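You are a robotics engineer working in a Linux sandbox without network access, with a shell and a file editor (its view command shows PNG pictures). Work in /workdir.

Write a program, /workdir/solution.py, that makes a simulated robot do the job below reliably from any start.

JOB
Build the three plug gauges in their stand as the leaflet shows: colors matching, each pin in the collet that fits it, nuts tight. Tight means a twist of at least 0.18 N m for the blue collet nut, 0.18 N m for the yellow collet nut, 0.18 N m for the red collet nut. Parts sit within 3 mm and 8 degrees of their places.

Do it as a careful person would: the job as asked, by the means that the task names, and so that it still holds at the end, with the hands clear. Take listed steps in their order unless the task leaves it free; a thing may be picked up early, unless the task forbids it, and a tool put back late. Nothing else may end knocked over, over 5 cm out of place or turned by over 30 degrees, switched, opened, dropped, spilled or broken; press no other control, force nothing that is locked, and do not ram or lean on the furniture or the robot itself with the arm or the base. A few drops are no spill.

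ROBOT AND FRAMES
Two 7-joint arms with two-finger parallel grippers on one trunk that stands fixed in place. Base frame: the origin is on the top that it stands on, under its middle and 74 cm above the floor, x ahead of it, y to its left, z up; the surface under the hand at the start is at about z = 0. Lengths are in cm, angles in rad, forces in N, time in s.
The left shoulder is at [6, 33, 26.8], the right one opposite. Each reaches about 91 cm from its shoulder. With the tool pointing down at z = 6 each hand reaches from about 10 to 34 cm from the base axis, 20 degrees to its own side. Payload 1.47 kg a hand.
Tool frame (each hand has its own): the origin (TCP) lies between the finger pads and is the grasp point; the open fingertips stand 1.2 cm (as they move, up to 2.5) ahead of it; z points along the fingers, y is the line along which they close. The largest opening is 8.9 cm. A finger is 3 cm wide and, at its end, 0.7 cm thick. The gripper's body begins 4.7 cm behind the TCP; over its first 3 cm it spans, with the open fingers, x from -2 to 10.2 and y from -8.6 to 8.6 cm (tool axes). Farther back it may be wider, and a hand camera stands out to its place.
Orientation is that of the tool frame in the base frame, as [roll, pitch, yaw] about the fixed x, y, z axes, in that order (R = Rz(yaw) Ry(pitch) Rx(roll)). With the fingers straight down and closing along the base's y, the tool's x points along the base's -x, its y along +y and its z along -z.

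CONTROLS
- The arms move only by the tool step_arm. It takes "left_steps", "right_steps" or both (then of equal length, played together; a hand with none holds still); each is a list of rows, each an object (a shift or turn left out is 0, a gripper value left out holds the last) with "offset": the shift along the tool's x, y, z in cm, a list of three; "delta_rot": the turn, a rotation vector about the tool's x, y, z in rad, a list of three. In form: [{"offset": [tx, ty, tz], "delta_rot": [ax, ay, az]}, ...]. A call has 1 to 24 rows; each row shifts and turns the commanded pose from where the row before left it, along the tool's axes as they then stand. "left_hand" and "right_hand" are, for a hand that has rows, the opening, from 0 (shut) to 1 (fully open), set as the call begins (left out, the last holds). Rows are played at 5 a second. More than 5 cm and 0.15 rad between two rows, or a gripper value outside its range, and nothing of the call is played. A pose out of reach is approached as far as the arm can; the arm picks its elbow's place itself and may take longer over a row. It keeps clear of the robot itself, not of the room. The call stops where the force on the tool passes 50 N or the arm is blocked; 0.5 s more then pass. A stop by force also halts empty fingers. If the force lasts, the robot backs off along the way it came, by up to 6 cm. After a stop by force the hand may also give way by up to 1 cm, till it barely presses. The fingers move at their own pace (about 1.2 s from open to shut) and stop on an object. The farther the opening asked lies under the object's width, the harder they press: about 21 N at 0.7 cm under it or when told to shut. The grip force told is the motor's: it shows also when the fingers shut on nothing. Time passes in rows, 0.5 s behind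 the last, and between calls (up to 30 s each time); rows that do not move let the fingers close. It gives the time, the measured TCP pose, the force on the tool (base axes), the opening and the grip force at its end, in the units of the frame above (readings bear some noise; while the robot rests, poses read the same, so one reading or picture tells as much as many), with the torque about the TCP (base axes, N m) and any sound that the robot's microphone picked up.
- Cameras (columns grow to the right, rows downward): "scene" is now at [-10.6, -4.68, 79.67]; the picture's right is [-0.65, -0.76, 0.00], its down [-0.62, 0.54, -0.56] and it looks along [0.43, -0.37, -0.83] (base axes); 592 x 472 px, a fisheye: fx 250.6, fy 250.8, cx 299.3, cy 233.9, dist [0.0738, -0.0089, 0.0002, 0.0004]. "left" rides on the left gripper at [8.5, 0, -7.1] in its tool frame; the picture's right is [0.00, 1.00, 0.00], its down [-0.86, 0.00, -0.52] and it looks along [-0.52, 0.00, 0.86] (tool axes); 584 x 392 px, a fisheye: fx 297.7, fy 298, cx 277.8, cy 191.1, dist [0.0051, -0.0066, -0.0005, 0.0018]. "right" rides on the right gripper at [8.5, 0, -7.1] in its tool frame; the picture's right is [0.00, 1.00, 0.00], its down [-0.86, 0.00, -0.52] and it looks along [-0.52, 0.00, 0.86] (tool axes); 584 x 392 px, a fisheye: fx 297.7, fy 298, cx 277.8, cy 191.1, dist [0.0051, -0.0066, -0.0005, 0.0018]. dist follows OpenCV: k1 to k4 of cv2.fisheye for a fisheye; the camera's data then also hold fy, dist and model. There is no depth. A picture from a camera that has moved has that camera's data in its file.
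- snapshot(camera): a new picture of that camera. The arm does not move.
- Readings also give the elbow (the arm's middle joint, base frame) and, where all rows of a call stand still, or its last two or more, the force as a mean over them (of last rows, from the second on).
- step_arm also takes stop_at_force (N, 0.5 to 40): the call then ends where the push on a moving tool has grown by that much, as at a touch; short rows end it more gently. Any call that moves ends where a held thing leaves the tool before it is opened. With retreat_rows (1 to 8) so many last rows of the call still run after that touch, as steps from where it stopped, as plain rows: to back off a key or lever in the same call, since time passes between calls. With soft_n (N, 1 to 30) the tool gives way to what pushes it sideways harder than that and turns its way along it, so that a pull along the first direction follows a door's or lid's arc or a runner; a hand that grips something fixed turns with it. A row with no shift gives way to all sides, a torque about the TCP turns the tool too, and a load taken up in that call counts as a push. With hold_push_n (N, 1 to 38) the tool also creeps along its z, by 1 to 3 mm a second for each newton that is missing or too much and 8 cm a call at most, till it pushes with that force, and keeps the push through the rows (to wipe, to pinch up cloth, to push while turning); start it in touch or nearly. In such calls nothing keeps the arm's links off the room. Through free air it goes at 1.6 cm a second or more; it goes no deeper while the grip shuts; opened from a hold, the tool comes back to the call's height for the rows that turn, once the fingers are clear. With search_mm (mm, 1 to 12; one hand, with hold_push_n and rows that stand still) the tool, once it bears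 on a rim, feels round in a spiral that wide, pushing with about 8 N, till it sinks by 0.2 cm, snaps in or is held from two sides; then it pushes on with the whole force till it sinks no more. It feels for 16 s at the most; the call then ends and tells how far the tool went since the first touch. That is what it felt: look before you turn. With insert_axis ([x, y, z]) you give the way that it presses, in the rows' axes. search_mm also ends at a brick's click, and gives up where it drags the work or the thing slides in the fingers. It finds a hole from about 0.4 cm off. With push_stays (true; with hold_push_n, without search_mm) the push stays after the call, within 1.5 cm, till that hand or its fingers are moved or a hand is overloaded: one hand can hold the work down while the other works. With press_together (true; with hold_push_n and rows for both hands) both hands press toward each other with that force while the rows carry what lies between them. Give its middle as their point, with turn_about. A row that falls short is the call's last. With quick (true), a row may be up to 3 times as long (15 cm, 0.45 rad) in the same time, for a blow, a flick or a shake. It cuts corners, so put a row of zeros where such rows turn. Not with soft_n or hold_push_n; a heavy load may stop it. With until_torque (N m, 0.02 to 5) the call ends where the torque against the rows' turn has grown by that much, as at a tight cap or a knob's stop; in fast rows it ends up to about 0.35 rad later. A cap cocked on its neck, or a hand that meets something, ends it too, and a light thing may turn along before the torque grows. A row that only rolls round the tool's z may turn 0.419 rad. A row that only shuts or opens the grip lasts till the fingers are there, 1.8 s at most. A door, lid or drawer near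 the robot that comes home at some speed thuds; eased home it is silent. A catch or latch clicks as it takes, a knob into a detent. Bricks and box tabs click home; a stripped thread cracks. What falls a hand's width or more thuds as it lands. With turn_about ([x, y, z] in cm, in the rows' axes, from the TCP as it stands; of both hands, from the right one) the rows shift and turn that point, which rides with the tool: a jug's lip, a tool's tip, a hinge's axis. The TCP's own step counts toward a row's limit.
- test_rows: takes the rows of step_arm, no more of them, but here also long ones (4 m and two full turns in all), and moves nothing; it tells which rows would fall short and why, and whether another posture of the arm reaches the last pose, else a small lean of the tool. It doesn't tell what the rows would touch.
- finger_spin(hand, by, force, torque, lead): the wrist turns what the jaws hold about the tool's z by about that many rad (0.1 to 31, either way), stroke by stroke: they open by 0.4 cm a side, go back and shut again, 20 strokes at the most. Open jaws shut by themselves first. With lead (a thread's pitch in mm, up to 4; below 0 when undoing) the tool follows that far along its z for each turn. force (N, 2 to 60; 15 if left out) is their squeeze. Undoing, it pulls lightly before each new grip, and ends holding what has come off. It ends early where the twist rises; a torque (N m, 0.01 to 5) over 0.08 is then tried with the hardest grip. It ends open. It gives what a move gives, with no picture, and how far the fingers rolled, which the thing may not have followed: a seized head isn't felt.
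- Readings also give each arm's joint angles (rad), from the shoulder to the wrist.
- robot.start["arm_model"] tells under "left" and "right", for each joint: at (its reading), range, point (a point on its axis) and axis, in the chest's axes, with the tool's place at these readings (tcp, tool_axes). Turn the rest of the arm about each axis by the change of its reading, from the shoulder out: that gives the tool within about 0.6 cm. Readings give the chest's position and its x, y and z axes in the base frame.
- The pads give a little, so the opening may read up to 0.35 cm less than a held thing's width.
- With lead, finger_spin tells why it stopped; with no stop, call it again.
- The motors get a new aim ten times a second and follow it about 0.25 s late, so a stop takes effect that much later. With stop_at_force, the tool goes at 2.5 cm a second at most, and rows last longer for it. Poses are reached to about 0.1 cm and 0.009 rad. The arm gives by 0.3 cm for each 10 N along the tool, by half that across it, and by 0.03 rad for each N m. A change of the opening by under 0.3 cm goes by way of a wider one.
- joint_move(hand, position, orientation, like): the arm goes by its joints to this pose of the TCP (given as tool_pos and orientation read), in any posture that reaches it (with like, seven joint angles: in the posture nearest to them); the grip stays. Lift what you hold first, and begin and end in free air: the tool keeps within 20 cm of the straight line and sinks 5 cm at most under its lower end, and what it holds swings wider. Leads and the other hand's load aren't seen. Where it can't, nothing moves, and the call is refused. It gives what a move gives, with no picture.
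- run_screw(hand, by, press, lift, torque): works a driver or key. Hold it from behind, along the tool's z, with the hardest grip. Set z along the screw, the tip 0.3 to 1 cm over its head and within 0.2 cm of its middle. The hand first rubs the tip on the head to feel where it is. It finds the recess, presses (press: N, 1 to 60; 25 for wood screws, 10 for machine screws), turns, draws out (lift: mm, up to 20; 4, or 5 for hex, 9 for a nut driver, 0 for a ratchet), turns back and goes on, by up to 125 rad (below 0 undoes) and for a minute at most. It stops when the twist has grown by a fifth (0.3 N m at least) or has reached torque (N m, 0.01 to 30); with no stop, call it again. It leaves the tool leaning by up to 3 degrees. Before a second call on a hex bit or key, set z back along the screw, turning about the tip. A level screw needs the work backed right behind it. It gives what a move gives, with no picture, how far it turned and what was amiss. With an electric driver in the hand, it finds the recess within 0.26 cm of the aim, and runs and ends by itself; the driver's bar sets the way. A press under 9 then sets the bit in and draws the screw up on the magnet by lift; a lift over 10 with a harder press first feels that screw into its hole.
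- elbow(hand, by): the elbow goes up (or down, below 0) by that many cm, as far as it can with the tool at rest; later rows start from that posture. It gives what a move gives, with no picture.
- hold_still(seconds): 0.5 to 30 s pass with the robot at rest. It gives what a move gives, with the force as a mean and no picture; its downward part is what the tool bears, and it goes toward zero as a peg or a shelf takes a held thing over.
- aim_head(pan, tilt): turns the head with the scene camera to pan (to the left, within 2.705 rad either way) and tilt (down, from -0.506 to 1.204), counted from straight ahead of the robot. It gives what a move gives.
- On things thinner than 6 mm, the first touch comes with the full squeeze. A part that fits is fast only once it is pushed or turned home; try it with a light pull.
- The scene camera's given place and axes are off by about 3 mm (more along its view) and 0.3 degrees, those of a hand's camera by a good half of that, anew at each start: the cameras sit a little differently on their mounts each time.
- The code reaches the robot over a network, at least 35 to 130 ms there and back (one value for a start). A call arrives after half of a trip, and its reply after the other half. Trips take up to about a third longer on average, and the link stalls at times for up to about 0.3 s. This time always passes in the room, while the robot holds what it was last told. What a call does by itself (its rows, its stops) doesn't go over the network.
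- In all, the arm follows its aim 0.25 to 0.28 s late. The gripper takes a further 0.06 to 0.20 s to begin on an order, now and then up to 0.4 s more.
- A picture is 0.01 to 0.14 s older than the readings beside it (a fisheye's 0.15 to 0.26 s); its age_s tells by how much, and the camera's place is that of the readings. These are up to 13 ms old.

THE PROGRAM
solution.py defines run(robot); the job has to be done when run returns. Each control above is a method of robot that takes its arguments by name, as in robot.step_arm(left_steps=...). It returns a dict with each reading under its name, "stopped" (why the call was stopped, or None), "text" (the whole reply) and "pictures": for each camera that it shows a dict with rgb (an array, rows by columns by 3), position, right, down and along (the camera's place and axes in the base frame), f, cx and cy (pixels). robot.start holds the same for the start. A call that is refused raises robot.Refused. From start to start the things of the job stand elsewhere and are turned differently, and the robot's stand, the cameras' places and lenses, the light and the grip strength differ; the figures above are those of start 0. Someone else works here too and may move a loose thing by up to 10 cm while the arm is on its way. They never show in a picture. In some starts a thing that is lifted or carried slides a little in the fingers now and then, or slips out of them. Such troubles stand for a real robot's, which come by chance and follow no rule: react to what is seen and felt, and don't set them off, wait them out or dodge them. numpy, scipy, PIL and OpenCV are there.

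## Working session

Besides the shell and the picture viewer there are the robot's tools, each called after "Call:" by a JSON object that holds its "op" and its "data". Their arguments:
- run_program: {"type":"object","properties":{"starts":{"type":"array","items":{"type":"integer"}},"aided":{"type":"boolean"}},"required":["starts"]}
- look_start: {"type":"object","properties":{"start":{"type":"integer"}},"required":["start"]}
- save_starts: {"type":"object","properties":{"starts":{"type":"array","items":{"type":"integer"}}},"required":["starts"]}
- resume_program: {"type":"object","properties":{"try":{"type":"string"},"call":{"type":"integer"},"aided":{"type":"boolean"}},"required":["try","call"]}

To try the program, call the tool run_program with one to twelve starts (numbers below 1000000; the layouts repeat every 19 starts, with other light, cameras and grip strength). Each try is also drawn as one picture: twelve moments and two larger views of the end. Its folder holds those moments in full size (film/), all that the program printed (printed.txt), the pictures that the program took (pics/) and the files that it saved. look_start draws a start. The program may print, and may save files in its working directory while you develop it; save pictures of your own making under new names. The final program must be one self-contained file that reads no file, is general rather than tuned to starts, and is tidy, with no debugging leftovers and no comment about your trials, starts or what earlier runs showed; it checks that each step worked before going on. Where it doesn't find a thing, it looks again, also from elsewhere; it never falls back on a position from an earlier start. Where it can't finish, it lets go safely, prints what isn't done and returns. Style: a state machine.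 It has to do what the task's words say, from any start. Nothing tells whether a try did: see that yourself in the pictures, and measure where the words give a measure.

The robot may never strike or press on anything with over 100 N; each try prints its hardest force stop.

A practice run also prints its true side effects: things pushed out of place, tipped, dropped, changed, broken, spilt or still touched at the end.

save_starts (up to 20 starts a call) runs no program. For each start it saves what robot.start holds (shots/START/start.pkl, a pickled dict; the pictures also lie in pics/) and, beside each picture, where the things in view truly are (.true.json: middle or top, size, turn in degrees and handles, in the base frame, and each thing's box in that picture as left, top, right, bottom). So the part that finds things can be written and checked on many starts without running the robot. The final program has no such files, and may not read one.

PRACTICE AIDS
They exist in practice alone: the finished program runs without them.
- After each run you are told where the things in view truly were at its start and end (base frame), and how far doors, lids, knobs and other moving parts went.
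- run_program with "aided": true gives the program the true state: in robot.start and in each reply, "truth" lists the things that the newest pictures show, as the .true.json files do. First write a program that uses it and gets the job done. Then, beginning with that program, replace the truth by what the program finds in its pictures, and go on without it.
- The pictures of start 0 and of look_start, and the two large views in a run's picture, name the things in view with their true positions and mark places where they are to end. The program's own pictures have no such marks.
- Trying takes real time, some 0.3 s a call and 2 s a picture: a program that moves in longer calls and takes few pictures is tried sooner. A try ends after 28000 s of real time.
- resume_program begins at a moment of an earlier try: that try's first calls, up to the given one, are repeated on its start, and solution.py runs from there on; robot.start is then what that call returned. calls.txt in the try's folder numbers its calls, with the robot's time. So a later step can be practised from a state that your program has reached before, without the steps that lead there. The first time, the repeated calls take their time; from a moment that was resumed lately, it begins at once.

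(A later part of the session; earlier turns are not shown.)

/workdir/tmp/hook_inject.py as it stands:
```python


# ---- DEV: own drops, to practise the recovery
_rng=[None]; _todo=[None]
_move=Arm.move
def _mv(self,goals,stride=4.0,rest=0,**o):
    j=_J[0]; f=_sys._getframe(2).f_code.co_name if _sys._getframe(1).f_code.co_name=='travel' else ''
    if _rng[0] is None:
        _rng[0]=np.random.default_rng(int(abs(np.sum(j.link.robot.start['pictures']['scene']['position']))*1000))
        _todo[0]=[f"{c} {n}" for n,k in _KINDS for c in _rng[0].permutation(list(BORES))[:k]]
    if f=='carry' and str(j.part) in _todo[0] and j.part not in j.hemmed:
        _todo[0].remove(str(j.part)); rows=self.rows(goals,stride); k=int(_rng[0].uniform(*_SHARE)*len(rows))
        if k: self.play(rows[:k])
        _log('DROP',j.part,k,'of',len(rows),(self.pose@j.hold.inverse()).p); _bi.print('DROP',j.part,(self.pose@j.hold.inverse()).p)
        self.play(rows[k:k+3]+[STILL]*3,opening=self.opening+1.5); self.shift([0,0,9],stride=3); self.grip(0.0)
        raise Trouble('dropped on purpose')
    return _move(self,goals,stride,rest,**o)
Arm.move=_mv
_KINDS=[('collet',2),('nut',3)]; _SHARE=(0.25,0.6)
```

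```bash
cd /workdir && wc -l src/* && cat tmp/build.sh
```

```text
   12 src/00_head.py
   16 src/05_const.py
  215 src/10_geometry.py
  107 src/20_outline.py
  139 src/25_things.py
  199 src/30_arm.py
  176 src/35_sight.py
  331 src/40_bench.py
  204 src/50_plan.py
  532 src/60_job.py
 1931 total
#!/bin/sh
cd /workdir
if [ "$1" = final ]; then cat src/*.py > solution.py; elif [ "$1" = inject ]; then cat src/*.py tmp/hook.py tmp/hook_inject.py > solution.py; else cat src/*.py tmp/hook.py > solution.py; fi
python3 -c "import ast;ast.parse(open('solution.py').read())" && wc -l solution.py; python3 -m pyflakes solution.py 2>/dev/null | head
```

```bash
cd /workdir && cat src/00_head* src/05_const* src/10_geometry* src/30_arm*
```

```text
"""Builds the three plug gauges in their stand, in the order of the leaflet."""

import collections
import contextlib
import copy
import itertools

import cv2
import numpy as np
from scipy import ndimage, spatial
from scipy.spatial.transform import Rotation

BORES = {"blue": 0.8, "yellow": 1.0, "red": 1.2}  # cm, as printed on the stand and the leaflet
TWIST = 0.26      # N m put on a nut; 0.18 is tight
PITCH = 0.15      # cm, of the nuts' thread
NUT_HOME = 8.4    # height of a tight nut's foot

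MAX_OPENING = 8.9
FINGER_BOXES = 8  # so many boxes make up the two fingers
WRIST = 24.7      # from the TCP back to the wrist
SHOULDER = 26.8
UPPER_ARM, FOREARM, WRIST_OFFSET = 29.8, 35.1, 7.6
REST_POSTURE = [-0.4, -0.5, 0.0, 2.1, -0.3, 1.7, -2.1]
SLACK = 1.8       # by how much the fingers open wider than a part
ROOMY = 2.0       # a gap that is wide enough for any move
LIFT = 3.3        # a part is carried this high, just clear of the small parts, where the way is free
PATIENCE = 10     # setbacks with one part before it is given up
STILL = {"offset": [0.0, 0.0, 0.0]}
# ----------------------------------------------------------------------------
# Geometry: poses, the fisheye camera and convex solids
# ----------------------------------------------------------------------------

def unit(v):
    v = np.asarray(v, float)
    return v / (np.linalg.norm(v, axis=-1, keepdims=True) + 1e-12)


def wrap(angle, period=2 * np.pi):
    return (angle + period / 2) % period - period / 2


def turn(x=0.0, y=0.0, z=0.0):
    """Rotation matrix of a rotation vector."""
    return Rotation.from_rotvec([x, y, z]).as_matrix()


def rotvec(matrix):
    return Rotation.from_matrix(matrix).as_rotvec()


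def gaps(points, others):
    """How far each point is from the nearest of the others, as seen from above."""
    return spatial.cKDTree(others[:, :2]).query(points[:, :2])[0]


def best_first(items):
    """Tuples that begin with a score, the highest first."""
    return sorted(items, key=lambda item: -item[0])


def cheapest_first(items):
    """Tuples that begin with a cost, the lowest first."""
    return sorted(items, key=lambda item: item[0])


class Pose:
    """A rigid frame: position p (cm) and axes R."""

    def __init__(self, p=(0, 0, 0), R=None):
        self.p = np.array(p, float)
        self.R = np.eye(3) if R is None else np.array(R, float)

    def __matmul__(self, other):
        return Pose(self.p + self.R @ other.p, self.R @ other.R)

    def inverse(self):
        return Pose(-self.R.T @ self.p, self.R.T)

    def apply(self, points):
        return np.asarray(points, float) @ self.R.T + self.p

    def local(self, points):
        return (np.asarray(points, float) - self.p) @ self.R

    def shifted(self, x=0.0, y=0.0, z=0.0):
        return Pose(self.p + [x, y, z], self.R)

    def at_height(self, z):
        return Pose([self.p[0], self.p[1], z], self.R)

    def nudged(self, step):
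        """Shifted by step[:3] and turned by step[3:], along the parent's axes."""
        return Pose(self.p + step[:3], turn(*step[3:]) @ self.R)

    @property
    def yaw(self):
        """Heading, taken from the y axis so that it also serves for a tool."""
        return np.arctan2(-self.R[0, 1], self.R[1, 1])

    @property
    def lean(self):
        """Of a tool from straight down, positive with the camera on the upper side."""
        return np.arctan2(self.R[2, 0], -self.R[2, 2])

    def angle_to(self, other):
        return np.linalg.norm(rotvec(self.R.T @ other.R))


def upright(x, y, z=0.0, yaw=0.0):
    return Pose([x, y, z], turn(z=yaw))


def tool_down(x, y, z, yaw=0.0, lean=0.0):
    """Fingers down; at yaw 0 the camera is on the robot's side and looks ahead."""
    return Pose([x, y, z], turn(z=yaw) @ np.diag([-1.0, 1.0, -1.0]) @ turn(y=lean))


class View:
    """A picture and the fisheye camera that took it."""

    def __init__(self, picture, pose=None):
        self.rgb = np.ascontiguousarray(picture["rgb"]).astype(np.float32)
        axes = np.array([picture["right"], picture["down"], picture["along"]], float).T
        self.pose = pose or Pose(picture["position"], Rotation.from_matrix(axes).as_matrix())
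        self.focal = np.array([picture["f"], picture.get("fy", picture["f"])], float)
        self.centre = np.array([picture["cx"], picture["cy"]], float)
        self.fisheye = picture.get("model") == "fisheye"
        self.dist = np.array(picture["dist"][:4], float) if self.fisheye else np.zeros(4)
        self.size = np.array(self.rgb.shape[1::-1])
        self.blockers = []

    def _stretch(self, angle):
        if not self.fisheye:
            return np.tan(np.minimum(angle, 1.5)) / angle
        a, k = angle * angle, self.dist
        return 1 + a * (k[0] + a * (k[1] + a * (k[2] + a * k[3])))

    def project(self, points, pose=None):
        q = (pose or self.pose).local(points)
        radius = np.hypot(q[..., 0], q[..., 1]) + 1e-9
        angle = np.arctan2(radius, q[..., 2])
        scale = angle * self._stretch(angle) / radius
        return q[..., :2] * scale[..., None] * self.focal + self.centre

    def inside(self, pixels, margin=3):
        within = np.all((pixels >= margin) & (pixels <= self.size - 1 - margin), axis=-1)
        return within & (np.linalg.norm((pixels - self.centre) / self.focal, axis=-1) < 1.03)

    def sample(self, image, pixels):
        flat = np.asarray(pixels, np.float32).reshape(-1, pixels.shape[-2], 2)
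        values = cv2.remap(image, flat[..., 0], flat[..., 1], cv2.INTER_LINEAR,
                           borderMode=cv2.BORDER_REPLICATE)
        return values.reshape(pixels.shape[:-1] + image.shape[2:])

    def hidden(self, points):
        """Which points lie behind one of the known blockers."""
        result = np.zeros(len(points), bool)
        for pose, solids in self.blockers:
            eye, local = pose.local(self.pose.p), pose.local(points)
            for solid in solids:
                result |= solid.entry(eye, local) < 0.995
        return result


class Solid:
    """The convex body between two rings of corners, both anticlockwise from above."""

    def __init__(self, low, high):
        low, high = np.array(low, float), np.array(high, float)
        n = len(low)
        ring, after = np.arange(n), (np.arange(n) + 1) % n
        sides = unit(np.cross(low[after] - low, high - low))
        cap = unit(np.cross(low[1] - low[0], low[2] - low[1]))
        self.corners = np.vstack([low, high])
        self.normals = np.vstack([sides, -cap, cap])
        self.offsets = np.sum(self.normals * np.vstack([low, low[0], high[0]]), axis=1)
        self.starts = np.vstack([low, high, low[after]])
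        self.ends = np.vstack([low[after], high[after], high[after]])
        self.faces = np.column_stack([np.tile(ring, 3), np.r_[[n] * n, [n + 1] * n, after]])

    def contour(self, eye, spacing):
        """Points on the outline as seen from eye, and the outward direction at each."""
        facing = self.normals @ eye > self.offsets
        edges = np.flatnonzero(facing[self.faces[:, 0]] != facing[self.faces[:, 1]])
        points, along, index = points_along(self.starts[edges], self.ends[edges], spacing)
        outward = unit(np.cross(along, points - eye))
        side = np.sum(outward * self.normals[self.faces[edges][index]].sum(axis=1), axis=1)
        return points, outward * np.sign(side)[:, None], along

    def entry(self, eye, points):
        """Where the ray from eye (0) through each point (1) enters; inf if it misses."""
        slope = (points - eye) @ self.normals.T
        reach = (self.offsets - self.normals @ eye) / np.where(np.abs(slope) < 1e-9, 1e-9, slope)
        enter = np.where(slope < 0, reach, 0.0).max(axis=1)
        leave = np.where(slope >= 0, reach, np.inf).min(axis=1)
        return np.where(enter < leave, enter, np.inf)

    def surface(self, spacing):
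        """Points spread over the sides and the top."""
        low, high = np.split(self.corners, 2)
        rings = [low + (high - low) * share for share in spaced(np.linalg.norm(high - low, axis=1).max(), spacing)]
        middle = high.mean(axis=0)
        rings += [middle + (high - middle) * share
                  for share in spaced(np.abs(self.normals[:-2] @ middle - self.offsets[:-2]).max(), spacing)[:-1]]
        points = np.vstack([np.vstack([corners, points_along(corners, np.roll(corners, -1, axis=0), spacing / 2)[0]])
                            for corners in rings])
        return points[np.unique(np.round(points / spacing / 0.7), axis=0, return_index=True)[1]]

    def distance(self, points):
        """How far the points are outside (a little too low near the edges)."""
        return (points @ self.normals.T - self.offsets).max(axis=-1)


def spaced(length, spacing):
    """Shares from 0 to 1 that cut a length into steps of at most spacing."""
    return np.linspace(0, 1, int(np.ceil(length / spacing)) + 1)


def points_along(starts, ends, spacing):
    """Evenly spread points on segments, their directions and the segment of each."""
    counts = np.maximum(1, np.round(np.linalg.norm(ends - starts, axis=1) / spacing)).astype(int)
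    index = np.repeat(np.arange(len(starts)), counts)
    share = (np.arange(len(index)) - np.repeat(np.cumsum(counts) - counts, counts) + 0.5) / counts[index]
    return starts[index] + (ends - starts)[index] * share[:, None], unit(ends - starts)[index], index


def ring(width, z, sides=32, at=(0, 0)):
    """A regular polygon, `width` across its flats, with a corner on the x axis."""
    angles = np.arange(sides) * 2 * np.pi / sides
    radius = width / 2 / np.cos(np.pi / sides) ** (1 if sides < 12 else 0.67)
    return np.column_stack([at[0] + radius * np.cos(angles), at[1] + radius * np.sin(angles), np.full(sides, z)])


def column(width, z0, z1, sides=32, at=(0, 0), top_width=None):
    return Solid(ring(width, z0, sides, at), ring(top_width or width, z1, sides, at))


def rectangle(x0, x1, y0, y1, z):
    return np.array([[x0, y0, z], [x1, y0, z], [x1, y1, z], [x0, y1, z]], float)


def box(x0, x1, y0, y1, z0, z1):
    return Solid(rectangle(x0, x1, y0, y1, z0), rectangle(x0, x1, y0, y1, z1))


# ----------------------------------------------------------------------------
# The arms
# ----------------------------------------------------------------------------

class Trouble(Exception):
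    """A step did not work; the state machine decides how to go on."""


class Link:
    """The robot's controls, with the newest readings kept."""

    def __init__(self, robot):
        self.robot, self.readings = robot, robot.start

    def __call__(self, control, **arguments):
        try:
            reply = getattr(self.robot, control)(**arguments)
        except self.robot.Refused as refusal:
            raise Trouble(f"{control} was refused: {refusal}") from None
        if "left_tool_pos" in reply:
            self.readings = reply
        return reply


def fingertips(opening):
    """How far the fingertips stand ahead of the TCP."""
    return np.sqrt(5.5 ** 2 - (opening / 2 - 0.9) ** 2) - 2.99


def hand_boxes(opening):
    """The room that the gripper takes in its tool frame, fingers first, as rows of x0, x1, y0, y1, z0, z1."""
    half, tip = opening / 2, fingertips(opening)
    finger = [(1.5, 0.0, 0.8, tip - 1.2, tip), (1.5, 0.0, 1.4, tip - 3.2, tip - 1.2),
              (1.7, 0.0, 2.8, tip - 4.4, tip - 3.2), (1.9, 0.0, 4.2, tip - 7.6, tip - 4.4)]
    boxes = [[-x, x, *sorted((side * (half + y0), side * (half + y1))), z0, z1]
             for side in (-1, 1) for x, y0, y1, z0, z1 in finger]
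    span = max(half + 4.2, 5.6)
    return np.array(boxes + [[-2.0, 2.0, -span, span, -11.0, -4.7], [0.0, 10.2, -4.6, 4.6, -11.0, -4.7],
                             [-4.0, 4.0, -5.2, 5.2, -19.0, -7.7], [-6.0, 6.0, -6.0, 6.0, -30.0, -19.0]])


class Arm:
    """One arm with its gripper and its camera."""

    def __init__(self, link, name):
        self.link, self.name = link, name
        model = link.robot.start["arm_model"][name]
        self.base = np.array(model["point"][0][:2], float)
        self.side = np.sign(self.base[1])
        self.wrist_sense = -np.sign(np.dot(model["axis"][6], model["tool_axes"][2]))
        self.mount = self.pose.inverse() @ View(link.robot.start["pictures"][name]).pose

    def reading(self, what):
        return self.link.readings[f"{self.name}_{what}"]

    @property
    def pose(self):
        axes = Rotation.from_euler("xyz", self.reading("orientation")).as_matrix()
        return Pose(self.reading("tool_pos"), axes)

    @property
    def opening(self):
        return float(self.reading("opening"))

    def polar(self, point):
        """Distance and bearing of a point from this arm's base."""
        x, y = point[:2] - self.base
        return np.hypot(x, y), np.arctan2(y, x)

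    def limbs(self, pose):
        """The arm at a tool pose with its elbow up: the elbow, the wrist, the forearm's roll, the hand's twist."""
        shoulder, axis = np.r_[self.base, SHOULDER], pose.R[:, 2]
        flange = pose.apply([0, 0, -WRIST])
        offset = unit((flange - shoulder) * [1, 1, 0])
        for _ in range(3):
            wrist = flange - WRIST_OFFSET * offset
            reach, line = np.linalg.norm(wrist - shoulder), unit(wrist - shoulder)
            along, hinge = (UPPER_ARM ** 2 - FOREARM ** 2 + reach ** 2) / (2 * reach), unit([line[1], -line[0], 0])
            elbow = shoulder + along * line + np.sqrt(max(UPPER_ARM ** 2 - along ** 2, 0)) * np.cross(hinge, line)
            forearm = unit(wrist - elbow - 0.22 * np.cross(hinge, wrist - elbow))
            offset = unit(forearm - axis * (forearm @ axis))
        roll = np.arccos(np.clip(np.cross(axis, offset) @ hinge, -1, 1))
        return elbow, wrist, roll, np.arctan2(offset @ pose.R[:, 1], offset @ pose.R[:, 0])

    def strain(self, pose):
        """How awkward a pose is for the arm: 0 is easy, inf out of the question."""
        reach = np.linalg.norm(pose.apply([0, 0, -WRIST]) - [*self.base, SHOULDER])
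        if not 16 < reach < 73:
            return np.inf
        roll, twist = np.abs(self.limbs(pose)[2:])
        if roll > 1.9 or twist > 2.7:
            return np.inf
        return max(25 - reach, 0) / 3 + max(reach - 58, 0) / 5 + 3 * max(twist - 2.2, 0) + 3 * max(roll - 1.2, 0)

    def forearm_gap(self, pose, points):
        """How far the forearm stays from these points, its own base aside."""
        elbow, wrist = self.limbs(pose)[:2]
        points = points[(points[:, 2] > wrist[2] - 8) & (np.linalg.norm(points[:, :2] - self.base, axis=1) > 8)]
        along = np.clip((points - wrist) @ (elbow - wrist) / FOREARM ** 2, 0, 1)
        return np.linalg.norm(points - wrist - np.outer(along, elbow - wrist), axis=1).min(initial=np.inf) - 5.0

    def stance(self, radius, outward, z, swivel, lean=0.0):
        """A tool pose given about the base, mirrored for the two arms."""
        bearing = self.side * outward
        x, y = self.base + radius * np.array([np.cos(bearing), np.sin(bearing)])
        return tool_down(x, y, z, bearing + self.side * swivel, lean)

    def sweep(self, start, goal, nearest=22, step=8.0):
        """Poses from start to goal that pass in front of the base and stay within the wrist's range."""
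        (r0, a0), (r1, a1) = self.polar(start.p), self.polar(goal.p)
        twist = self.limbs(start)[3]
        if np.allclose(start.p[:2], self.pose.p[:2]) and start.angle_to(self.pose) < 0.01:
            joint = self.wrist_sense * self.reading("joint angles")[6]
            twist = joint + wrap(twist - joint)
        spin = a1 - a0 + self.limbs(goal)[3] - twist
        spin += wrap(goal.yaw - start.yaw - spin)
        lean0, lean1 = turn(z=-start.yaw) @ start.R, turn(z=-goal.yaw) @ goal.R
        span = np.clip(abs(a1 - a0), 1e-3, 3.0)
        count = int(np.clip(max(span / 0.25, abs(spin) / 0.8, np.linalg.norm(goal.p - start.p) / step), 1, 12))
        poses = []
        for share in np.arange(1, count) / count:
            radius = np.sin(span) / (np.sin(span * (1 - share)) / r0 + np.sin(span * share) / r1)
            radius, bearing = max(radius, nearest), a0 + (a1 - a0) * share
            x, y = self.base + radius * np.array([np.cos(bearing), np.sin(bearing)])
            lean = lean0 @ turn(*rotvec(lean0.T @ lean1) * share)
            poses.append(Pose([x, y, start.p[2] + (goal.p[2] - start.p[2]) * share],
                              turn(z=start.yaw + spin * share) @ lean))
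        return poses + [goal]

    def rows(self, goals, stride, twist=0.14):
        rows, start = [], self.pose
        for goal in goals:
            shift, spin = goal.p - start.p, rotvec(start.R.T @ goal.R)
            count = int(max(1, np.ceil(np.linalg.norm(shift) / stride), np.ceil(np.linalg.norm(spin) / twist)))
            for k in range(count):
                offset = (start.R @ turn(*spin * k / count)).T @ shift / count
                rows.append({"offset": offset.tolist(), "delta_rot": (spin / count).tolist()})
            start = goal
        return rows

    def reaches(self, goals):
        """Whether the arm can follow these poses, as far as one test goes."""
        rows = self.rows(goals, 400, 4)[:24]
        count = np.sum(np.cumsum([np.linalg.norm(row["delta_rot"]) for row in rows]) < 12.4)
        reply = self.link("test_rows", **{f"{self.name}_steps": rows[:count]})
        return "every row is in reach" in reply["text"]

    def play(self, rows, opening=None, **options):
        """Plays rows; returns why they were stopped, if they were."""
        if opening is not None:
            options[f"{self.name}_hand"] = float(np.clip(opening / MAX_OPENING, 0, 1))
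        for first in range(0, len(rows), 24):
            stopped = self.link("step_arm", **{f"{self.name}_steps": rows[first:first + 24]}, **options)["stopped"]
            if stopped:
                return stopped
        return None

    def move(self, goals, stride=3.2, rest=0, **options):
        stopped = self.play(self.rows(goals, stride) + [STILL] * rest, **options)
        if stopped or np.linalg.norm(self.pose.p - goals[-1].p) > 1.5 or self.pose.angle_to(goals[-1]) > 0.08:
            raise Trouble(f"the {self.name} arm did not get there ({stopped or 'out of reach'})")

    def settle(self, goal, tolerance=0.07):
        """Corrects in small steps till the tool stands at goal."""
        for _ in range(5):
            if np.linalg.norm((goal.p - self.pose.p) * [1, 1, 0.4]) < tolerance and self.pose.angle_to(goal) < 0.012:
                break
            self.move([goal], stride=0.6, rest=1)

    def shift(self, offset, stride=1.0, **options):
        """A straight move along the base's axes; returns why it was stopped, if it was."""
        return self.play(self.rows([self.pose.shifted(*offset)], stride), **options)

    def grip(self, opening):
        self.play([STILL] * 3, opening=opening)
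        for _ in range(4):
            before = self.opening
            self.play([STILL])
            if abs(self.opening - before) < 0.06:
                break

    def straighten(self):
        """Brings the elbow up over the shoulder, with the tool where it is."""
        if np.abs(np.subtract(self.reading("joint angles"), REST_POSTURE)[:3]).max() > 0.6:
            with contextlib.suppress(Trouble):
                self.link("joint_move", hand=self.name, position=self.reading("tool_pos"),
                          orientation=self.reading("orientation"), like=REST_POSTURE)

    def look(self):
        """A picture from the resting hand, with its fingers marked as hiding things."""
        self.play([STILL] * 2)
        picture = self.link("snapshot", camera=self.name)["pictures"][self.name]
        view = View(picture, self.pose @ self.mount)
        view.tool = self.pose
        fingers = hand_boxes(self.opening)[:FINGER_BOXES + 1] + [-0.1, 0.1, -0.03, 0.03, -0.1, 0.1]
        view.blockers = [(view.tool, [box(*limits) for limits in fingers])]
        return view
```

```bash
cd /workdir && cat src/20_outline* src/25_things* src/35_sight*
```

```text
# ----------------------------------------------------------------------------
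# Fitting the outline of a known shape to the edges in pictures
# ----------------------------------------------------------------------------

class Shape:
    """Solids whose joint outline shows, and level polygons that show from where they run anticlockwise."""

    def __init__(self, solids, marks=(), plain=(), spacing=0.15):
        self.solids, self.marks, self.plain = list(solids), list(marks), list(plain)
        self.spacing = spacing
        self.body = self.solids + self.plain

    def edges(self, eye):
        """Visible edge points, their outward directions and their tangents."""
        found = [np.zeros((3, 0, 3))]
        for solid in self.solids:
            points, outward, along = solid.contour(eye, self.spacing)
            keep = np.ones(len(points), bool)
            for other in self.body:
                if other is not solid:
                    entry = other.entry(eye, points + 0.03 * outward)
                    keep &= np.isinf(entry) if other in self.solids else entry > 0.995
            found.append((points[keep], outward[keep], along[keep]))
        for mark in self.marks:
            normal = unit(np.cross(mark[1] - mark[0], mark[2] - mark[1]))
            if unit(eye - mark[0]) @ normal > 0.2:
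                points, along, _ = points_along(mark, np.roll(mark, -1, axis=0), self.spacing)
                keep = np.all([solid.entry(eye, points + 0.1 * normal) > 0.995 for solid in self.body], axis=0)
                found.append((points[keep], np.cross(along[keep], normal), along[keep]))
        return [np.vstack(part) for part in zip(*found)]


class Edges:
    """The edges of one picture that lie next to a shape's projected outline."""

    def __init__(self, view, camera, shape, pose, reach):
        points, outward, along = shape.edges(pose.local(camera.p))
        world = pose.apply(points)
        pixels = view.project(world, camera)
        self.total = len(points)
        keep = view.inside(pixels, reach + 2) & ~view.hidden(world)
        points, outward, along, pixels = points[keep], outward[keep], along[keep], pixels[keep]
        tangent = view.project(pose.apply(points + 0.02 * along), camera) - pixels
        normal = unit(tangent[:, ::-1] * [1, -1])
        beside = view.project(pose.apply(points + 0.02 * outward), camera) - pixels
        normal *= np.sign(np.sum(normal * beside, axis=1))[:, None]
        self.points, self.normal = points, normal
        self.pixels, self.weight = pixels, np.zeros(len(points))
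        if len(points):
            self._search(view, reach)

    def _search(self, view, reach):
        steps = np.arange(-reach - 1, reach + 1.01, 0.5)
        line = self.pixels[:, None] + steps[:, None] * self.normal[:, None]
        aside = self.normal[:, None, ::-1] * [1, -1]
        profile = sum(view.sample(view.rgb, line + k * aside) for k in (-1, 0, 1)) / 3
        slope = np.linalg.norm(profile[:, 2:] - profile[:, :-2], axis=2)
        slope = ndimage.gaussian_filter1d(slope, 0.8, axis=1, mode="nearest")
        left, mid, right = slope[:, :-2], slope[:, 1:-1], slope[:, 2:]
        where = steps[2:-2]
        score = mid * ((mid > left) & (mid >= right)) * np.exp(-0.5 * (where / reach) ** 2)
        rows, best = np.arange(len(score)), score.argmax(axis=1)
        a, b, c = left[rows, best], mid[rows, best], right[rows, best]
        shift = where[best] + 0.25 * np.clip((c - a) / np.maximum(2 * b - a - c, 1e-6), -1, 1)
        self.pixels = self.pixels + shift[:, None] * self.normal
        self.weight = (score[rows, best] > 0) * np.clip((b - 2.0) / 8.0, 0, 1)

    def misfit(self, view, camera, pose):
        return np.sum((view.project(pose.apply(self.points), camera) - self.pixels) * self.normal, axis=1)


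class Fit:
    """Adjusts parameters, about zero with the given spread, till outlines meet edges.

    arrange(parameters) lists (view, camera pose, shape, shape pose).
    """

    def __init__(self, arrange, spread, reaches=(4, 3, 2, 2), start=None):
        spread = np.r_[spread, 0.3]  # the last one: pixels by which blur fattens a shape
        x = np.r_[np.zeros(len(spread) - 1) if start is None else start, 0.0]
        for reach in reaches:
            edges = [Edges(*item, reach) for item in arrange(x[:-1])]
            trust = np.concatenate([e.weight for e in edges])

            def misfit(x):
                return x[-1] + np.concatenate([e.misfit(view, camera, pose) for e, (view, camera, _, pose)
                                               in zip(edges, arrange(x[:-1]))])

            error = misfit(x)
            slopes = np.column_stack([(misfit(x + step) - error) * 1e3 for step in np.diag(spread) / 1e3])
            step = np.zeros(len(x))
            for width in (reach, reach / 2, reach / 4):
                weight = trust / (1 + ((error + slopes @ step) / width) ** 2) ** 2
                normal = slopes.T @ (slopes * weight[:, None]) + np.eye(len(x))
                step = -np.linalg.solve(normal, slopes.T @ (weight * error) + x / spread)
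            x = x + step * spread
        error = misfit(x)
        self.x = x[:-1]
        self.support = float(np.sum(trust * (np.abs(error) < 0.8))) / max(len(error), 1)
        self.seen = len(error) / max(sum(e.total for e in edges), 1)


def best_fit(arrange, spread, starts, reaches=(4, 3, 2, 2)):
    """The best of the fits from several starts."""
    return max((Fit(arrange, spread, reaches, start) for start in starts), key=lambda fit: fit.support)


# ----------------------------------------------------------------------------
# The things of the job (cm). A part's frame is at its foot, z along its axis.
# ----------------------------------------------------------------------------

def standing(pose):
    return abs(pose.R[2, 2]) > 0.7


def heading(pose):
    """Which way the axis of a lying part points."""
    return np.arctan2(pose.R[1, 2], pose.R[0, 2])


class Part:
    """A part of one gauge: its shape, how it is held, where it goes, and where it is."""

    def __init__(self, colour, name, solids, marks, zone, pinch, mouth, seat, painted=None, sides=0, slope=0.0):
        self.colour, self.name, self.sides = colour, name, sides
        self.tint = "steel" if name == "pin" else colour
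        self.shape = Shape(solids, marks, spacing=0.12)
        self.coarse = Shape(solids, spacing=0.3)
        self.paint = Shape(painted or solids, spacing=0.3)
        self.points = np.vstack([solid.surface(0.5) for solid in solids])
        self.corners = np.vstack([solid.corners for solid in solids])
        self.corners[self.corners[:, 2] < 0.15, 2] = 0.0
        self.height = self.corners[:, 2].max()
        self.middle = np.array([0, 0, self.height / 2])
        self.zone = zone    # the stretch of its axis on which the pads bear
        self.pinch = pinch  # and the point on the axis that is best held 1 cm deep in them
        self.mouth = mouth  # the foot's height over the table where it starts to go in
        self.seat = seat    # and where it is home
        self.slope = slope  # of its axis when it lies
        self.pose = None    # as long as it hasn't been found
        self.doubtful = False  # it has to be looked at from close by before it is taken
        self.seated = self.held = False
        self.leads = []     # places at which to look for it if it is missing
        self.vain = []      # places at which it seemed to be, but wasn't
        self.tried = []     # tool poses that have been used on it
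        self.setbacks = 0

    def __str__(self):
        return f"{self.colour} {self.name}"

    @property
    def camouflaged(self):
        """Whether it is a pin that stands up or lies on steel, so that only its edges tell of it."""
        return self.name == "pin" and self.pose is not None and self.pose.apply(self.middle)[2] > 1.4

    def width(self, hold):
        """Between the pads of a tool that has this pose in its frame."""
        return np.ptp(self.corners @ hold.R[:, 1])

    def floor(self, pose):
        return pose.apply(self.corners)[:, 2].min()

    def resting(self, axes, spot):
        """Its pose with these axes when it rests with its middle over a spot."""
        pose = Pose(-axes @ self.middle, axes)
        return pose.shifted(*spot).shifted(z=-self.floor(pose))

    def lying(self, yaw):
        return turn(z=yaw) @ turn(y=np.pi / 2 - self.slope) @ turn(z=np.pi / 2)

    def rests(self):
        """Its axes in all the ways in which it can rest on a level top."""
        yaws = np.linspace(0, 2 * np.pi, int(max(16, 4.5 * self.height)), endpoint=False)
        upturned = [] if self.name == "pin" else [turn(y=np.pi)]
        return [np.eye(3)] + upturned + [self.lying(yaw) for yaw in yaws]

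    def propped(self, pose):
        """This pose with either end raised, as if that lay on something."""
        for end, tilt in itertools.product((0, self.height), (0.2, 0.4)):
            hinge, axis = Pose(pose.apply([0, 0, end])), np.cross([0, 0, 1 if end else -1], pose.R[:, 2])
            yield hinge @ Pose(R=turn(*axis * tilt)) @ hinge.inverse() @ pose

    def levelled(self, pose):
        """The exact rest that a measured pose comes close to, if there is one."""
        spot = np.r_[pose.apply(self.middle)[:2], min(LEVELS, key=lambda z: abs(z - self.floor(pose)))]
        for axes in (turn(z=pose.yaw), turn(z=pose.yaw) @ turn(y=np.pi), self.lying(heading(pose))):
            if self.apart(self.resting(axes, spot), pose) < 0.3:
                return self.resting(axes, spot)
        return pose

    def apart(self, pose, other):
        """How far its ends move from one pose to the other."""
        ends = np.array([[0, 0, 0], 2 * self.middle])
        return np.linalg.norm(pose.apply(ends) - other.apply(ends), axis=1).max()

    def ruled_out(self, pose):
        """How often it has been looked for in vain about there."""
        return sum(np.linalg.norm((pose.apply(self.middle) - place)[:2]) < 3 for place in self.vain)

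    def aspects(self, pose):
        """The poses that are all the same to it: either end of a lying pin may become its foot."""
        if self.name == "pin" and not standing(pose):
            return [pose, pose @ Pose(2 * self.middle, turn(x=np.pi))]
        return [pose]


def gauge_parts(colour):
    """The parts of one gauge, in the order in which they go in."""
    bore, grip = BORES[colour], column(2.38, 0.1, 5.85, 6)
    return [Part(colour, "handle", [grip, column(2.28, 5.85, 8.05), column(2.28, 8.05, 8.2, top_width=2.08)],
                 [ring(1.62, 8.13)], zone=(0.2, 5.8), pinch=4.7, mouth=3.8, seat=1.2,
                 painted=[grip, column(2.28, 5.85, 6.7)], sides=6),
            Part(colour, "collet", [column(1.57, 0.08, 2.05), column(2.06, 2.05, 2.87)],
                 [ring(bore + 0.04, 2.81), ring(bore + 0.04, 0.14)[::-1]],
                 zone=(2.05, 2.85), pinch=2.2, mouth=9.4, seat=7.38, slope=0.122),
            Part(colour, "pin", [column(bore, 0.05, PIN_LENGTH)], [],
                 zone=(0.1, 6.25), pinch=5.4, mouth=10.25, seat=7.2),
            Part(colour, "nut", [column(3.14, 0.04, 1.87), column(3.04, 1.87, 2.22, top_width=2.82)],
                 [ring(bore + 0.3, 2.19), ring(2.4, 0.07)[::-1]], zone=(0.05, 1.85), pinch=1.37, mouth=13.6, seat=8.85)]


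PIN_LENGTH = 6.35
SOCKETS = (8.0, 0.0, -8.0)  # along the stand's y; its x points away from the labels
PLATE = box(-4.2, 3.0, -13.2, 13.2, 0.0, 1.2)
STAND = Shape([column(4.0, 1.2, 3.8, 6, at=(0, y)) for y in SOCKETS],
              [rectangle(-3.9, -2.7, y + y0, y + y1, 1.22) for y in SOCKETS for y0, y1 in ((-2.7, 0.9), (0.95, 2.8))],
              plain=[PLATE], spacing=0.3)
LABEL = box(-3.9, -2.7, -2.7, 2.8, 1.2, 1.22)   # from its socket
SWATCH = box(-3.9, -2.7, 0.95, 2.8, 1.2, 1.22)  # the colour on it

HOLES = (-4.5, 0.0, 4.5)  # along the pin block's x
HOLE_FLOOR = 0.5
BLOCK = box(-7.2, 7.2, -2.5, 2.5, 0.0, 2.6)
LEAFLET = Solid(rectangle(-9.7, 9.7, -21, 21, 0.0), rectangle(-0.3, 0.3, -21, 21, 26.5))
HEAD_POST = [column(10.4, 0, 4.6), column(7.5, 4.6, 9), box(-12, 7.5, -2.7, 2.7, 9, 11.1),
             Solid(ring(4.6, 11, at=(-1.5, 0)), ring(4.6, 60, at=(-12.5, 0)))]
ARM_BASE = [column(12.8, 0, 2), column(10, 2, 17), column(13, 17, 33)]
LEVELS = (0.0, 1.2, 2.6, 3.8)  # of the table, the stand's plate, the block and the sockets


def block_shape(holes):
    """The pin block with pins in it; holes tells the hole of each pin by its colour."""
    pins = [column(BORES[colour], 2.6, HOLE_FLOOR + PIN_LENGTH, at=(x, 0)) for colour, x in holes.items()]
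    return Shape(pins, [np.split(solid.corners, 2)[1] for solid in [BLOCK, *pins]], plain=[BLOCK], spacing=0.2)


# ----------------------------------------------------------------------------
# Reading pictures: colours against the table top, footprints and parts
# ----------------------------------------------------------------------------

def lattice(x0, x1, y0, y1, step):
    x, y = np.meshgrid(np.arange(x0, x1 + 1e-6, step), np.arange(y0, y1 + 1e-6, step), indexing="ij")
    return np.stack([x, y, np.zeros_like(x)], axis=-1)


def around(reach):
    """Level shifts of up to this reach."""
    return lattice(-reach, reach, -reach, reach, reach / 5).reshape(-1, 3)


CELL = 0.4
CELLS = lattice(-16, 76, -88, 88, CELL)


class Sight:
    """What a picture shows pixel by pixel: the tints of the parts, and what is not bare table."""

    def __init__(self, view):
        self.view = view
        smooth = cv2.GaussianBlur(view.rgb, (0, 0), 0.6)
        pixels = view.project(lattice(0, 50, -55, 55, 1.5).reshape(-1, 3))
        pixels = pixels[view.inside(pixels)]
        if len(pixels) < 50:
            pixels = view.centre + lattice(-150, 150, -150, 50, 10)[..., :2].reshape(-1, 2)
        sample = view.sample(smooth, pixels) + 1
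        sample = sample[sample[:, 1] >= 0.6 * np.percentile(sample[:, 1], 75)]
        table = np.median(sample[:, 1]) * np.median(sample / sample[:, 1:2], axis=0)
        level = np.log(smooth / table.astype(np.float32) + 0.06)
        red, blue, light = level[..., 0] - level[..., 1], level[..., 2] - level[..., 1], level[..., 1]
        strange = np.maximum.reduce([blue - red / 2, np.abs(red) / 2, -blue / 4]) + np.maximum(-light - 0.6, 0)
        self.strange = ndimage.grey_closing(np.clip((strange - 0.01) / 0.05, 0, 1), 3)
        shares = {"red": np.minimum(red, 0.6 + 2 * blue) / 0.6, "yellow": np.minimum(-blue, 0.8 - red) / 0.5,
                  "blue": np.minimum(blue - red - 0.15, 2 * blue - 0.2) / 0.45}
        self.tints = {name: np.clip(2 * share - 0.5, 0, 1) for name, share in shares.items()}
        other = ndimage.grey_dilation(np.maximum.reduce([light < -1.1, *self.tints.values()]), 5)
        self.tints["steel"] = self.strange * (1 - other)

    def afresh(self):
        """A copy from which things can be struck."""
        sight = copy.copy(self)
        sight.tints = {name: image.copy() for name, image in self.tints.items()}
        return sight

    def view_of(self, part):
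        """The picture in which a loose part's outline is best found: for steel, one without highlights."""
        view = copy.copy(self.view)
        if part.tint == "steel":
            view.rgb = np.dstack([ndimage.grey_opening(view.rgb.mean(axis=2), 7), 40 * self.strange]).astype(np.float32)
        return view

    def at(self, image, points, outside=0.0):
        """The values of one of these images at points in space."""
        pixels = self.view.project(points)
        return np.where(self.view.inside(pixels), self.view.sample(image, pixels), outside)

    def silhouette(self, solids, pose):
        """The pixels that a thing covers, with a small margin."""
        mask = np.zeros(self.strange.shape, np.uint8)
        for solid in solids:
            points = pose.apply(np.vstack([solid.corners, points_along(solid.starts, solid.ends, 3.0)[0]]))
            points = points[unit(self.view.pose.local(points))[:, 2] > 0.3]
            if len(points) > 2:
                cv2.fillConvexPoly(mask, cv2.convexHull(np.round(self.view.project(points)).astype(np.int32)), 1)
        return cv2.dilate(mask, np.ones((5, 5), np.uint8))

    def strike(self, tints, solids, pose):
        """Takes a thing that is accounted for out of the pictures of these tints."""
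        free = 1 - self.silhouette(solids, pose)
        for tint in tints:
            self.tints[tint] *= free

    def match(self, part, pose, shifts):
        """For a part at each shift: how well its tint fills its outline and no more, and how much is in sight."""
        view, eye = self.view, pose.local(self.view.pose.p)
        middle = pose.apply(part.middle)
        moves = view.project(middle + shifts[:, None]) - view.project(middle)
        shares = []
        for shape, margin in ((part.paint, -0.3), (part.coarse, 0.35)):
            points, outward, _ = shape.edges(eye)
            pixels = view.project(pose.apply(points + margin * outward)) + moves
            inside, tinted = view.inside(pixels), view.sample(self.tints[part.tint], pixels)
            told = np.minimum(1 - view.sample(self.strange, pixels) + tinted, 1)
            shares.append((np.mean(inside * tinted, axis=1), np.mean(inside * told, axis=1)))
        (within, seen), (beyond, seen_beyond) = shares
        return within / np.maximum(seen, 0.75) - beyond / np.maximum(seen_beyond, 0.75), seen


class Relief:
    """The slopes of brightness in a picture, with some things left out; a pin shows in them against any ground."""

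    def __init__(self, sight, things):
        self.view = sight.view
        light = np.log(cv2.GaussianBlur(self.view.rgb.mean(axis=2), (0, 0), 1.0) + 10)
        covered = np.max([sight.silhouette(solids, pose) for pose, solids in things + self.view.blockers], axis=0)
        self.image = np.dstack([*np.gradient(light)[::-1], 1 - covered]).astype(np.float32)

    def flanks(self, part, pose, shifts):
        """For a pin at each shift: along how much of it both its long edges show, and how much is in sight."""
        axis = pose.apply(np.outer(np.linspace(0.7, 5.9, 9), [0, 0, 1])) + shifts[:, None]
        across = BORES[part.colour] / 2 * unit(np.cross(pose.R[:, 2], axis - self.view.pose.p))
        sides = self.view.project(np.array([axis + across, axis - across]))
        x, y = np.moveaxis(unit(sides[0] - sides[1]), -1, 0)
        dx, dy, free = np.moveaxis([self.view.sample(self.image, side) for side in sides], -1, 0)
        edge = np.clip((np.abs(dx * x + dy * y) - np.abs(dx * y - dy * x)) / 0.02, 0, 1).min(axis=0)
        seen = (free * self.view.inside(sides)).min(axis=0)
        return np.mean(edge * seen, axis=1), seen.mean(axis=1)


def flanked(reliefs, part, pose, shifts):
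    """For a pin at each shift, how well its long edges show in all the pictures (to 1)."""
    shown, seen = np.sum([relief.flanks(part, pose, shifts) for relief in reliefs], axis=0)
    return shown / np.maximum(seen, 0.55 if len(reliefs) == 1 else 1.7)


def rate(sights, part, pose, shifts):
    """The shift at which a part fits all the pictures best: its score (to 1), its share in sight, its pose."""
    middle = pose.apply(part.middle)
    sights = [sight for sight in sights if sight.view.inside(sight.view.project(middle), -20)]
    if not sights:
        return 0.0, 0.0, pose
    scores, seen = np.transpose([sight.match(part, pose, shifts) for sight in sights], (1, 0, 2))
    weights = seen ** 2 / [[np.linalg.norm(sight.view.pose.p - middle)] for sight in sights] + 1e-9
    score = np.average(scores, axis=0, weights=weights)
    best = np.argmax(score - 0.01 * np.linalg.norm(shifts, axis=1))
    return score[best], seen[:, best].max(), pose.shifted(*shifts[best])


def chart(sights, z):
    """A map at a height: 0 where some picture shows bare table through it, 1 where none does, 0.5 if unseen."""
    least = np.min([sight.at(sight.strange, CELLS + [0, 0, z], np.inf) for sight in sights], axis=0)
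    return np.where(np.isinf(least), 0.5, least).astype(np.float32)


def find_rectangles(cells, solid, yaws, count=1):
    """Where the foot of a solid stands out best in a map: scores and poses."""
    low, high = solid.corners.min(axis=0), solid.corners.max(axis=0)
    half = np.ceil((np.linalg.norm(solid.corners[:, :2], axis=1).max() + 1.5) / CELL) * CELL
    window = lattice(-half, half, -half, half, CELL)
    scores = []
    for yaw in yaws:
        local = upright(0, 0, 0, yaw).local(window)
        beyond = np.maximum(low - local, local - high)[..., :2].max(axis=-1)
        inner = np.clip(0.5 - beyond / CELL, 0, 1)
        rim = np.clip(0.5 - (beyond - 1.2) / CELL, 0, 1) - inner
        scores.append(cv2.filter2D(cells, -1, (inner / inner.sum() - rim / rim.sum()).astype(np.float32)))
    score, turns, found = np.max(scores, axis=0), np.argmax(scores, axis=0), []
    for _ in range(count):
        cell = np.unravel_index(score.argmax(), score.shape)
        found.append((score[cell], upright(*CELLS[cell], yaws[turns[cell]])))
        score[np.linalg.norm(CELLS - CELLS[cell], axis=-1) < half / 2] = 0
    return found


def fit_on_table(views, shape, pose, reaches=(6, 4, 3, 2)):
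    """Slides and turns a shape till it fits the pictures: its pose and the fit."""
    def moved(x):
        return pose.nudged([x[0], x[1], 0, 0, 0, x[2]])

    fit = Fit(lambda x: [(view, view.pose, shape, moved(x)) for view in views], [0.5, 0.5, 0.05], reaches)
    return moved(fit.x), fit


def fit_part(views, part, pose, freedom, reach=5):
    """Shifts and turns a part about its middle, in the ways that are free, till it fits: its pose and the support."""
    def moved(x):
        return (pose @ Pose(part.middle)).nudged(x * freedom) @ Pose(-part.middle)

    fit = Fit(lambda x: [(view, view.pose, part.shape, moved(x)) for view in views],
              [0.3, 0.3, 0.1, 0.03, 0.03, 0.15], (reach, min(reach, 4), 3, 2, 2))
    return moved(fit.x), fit.support
```

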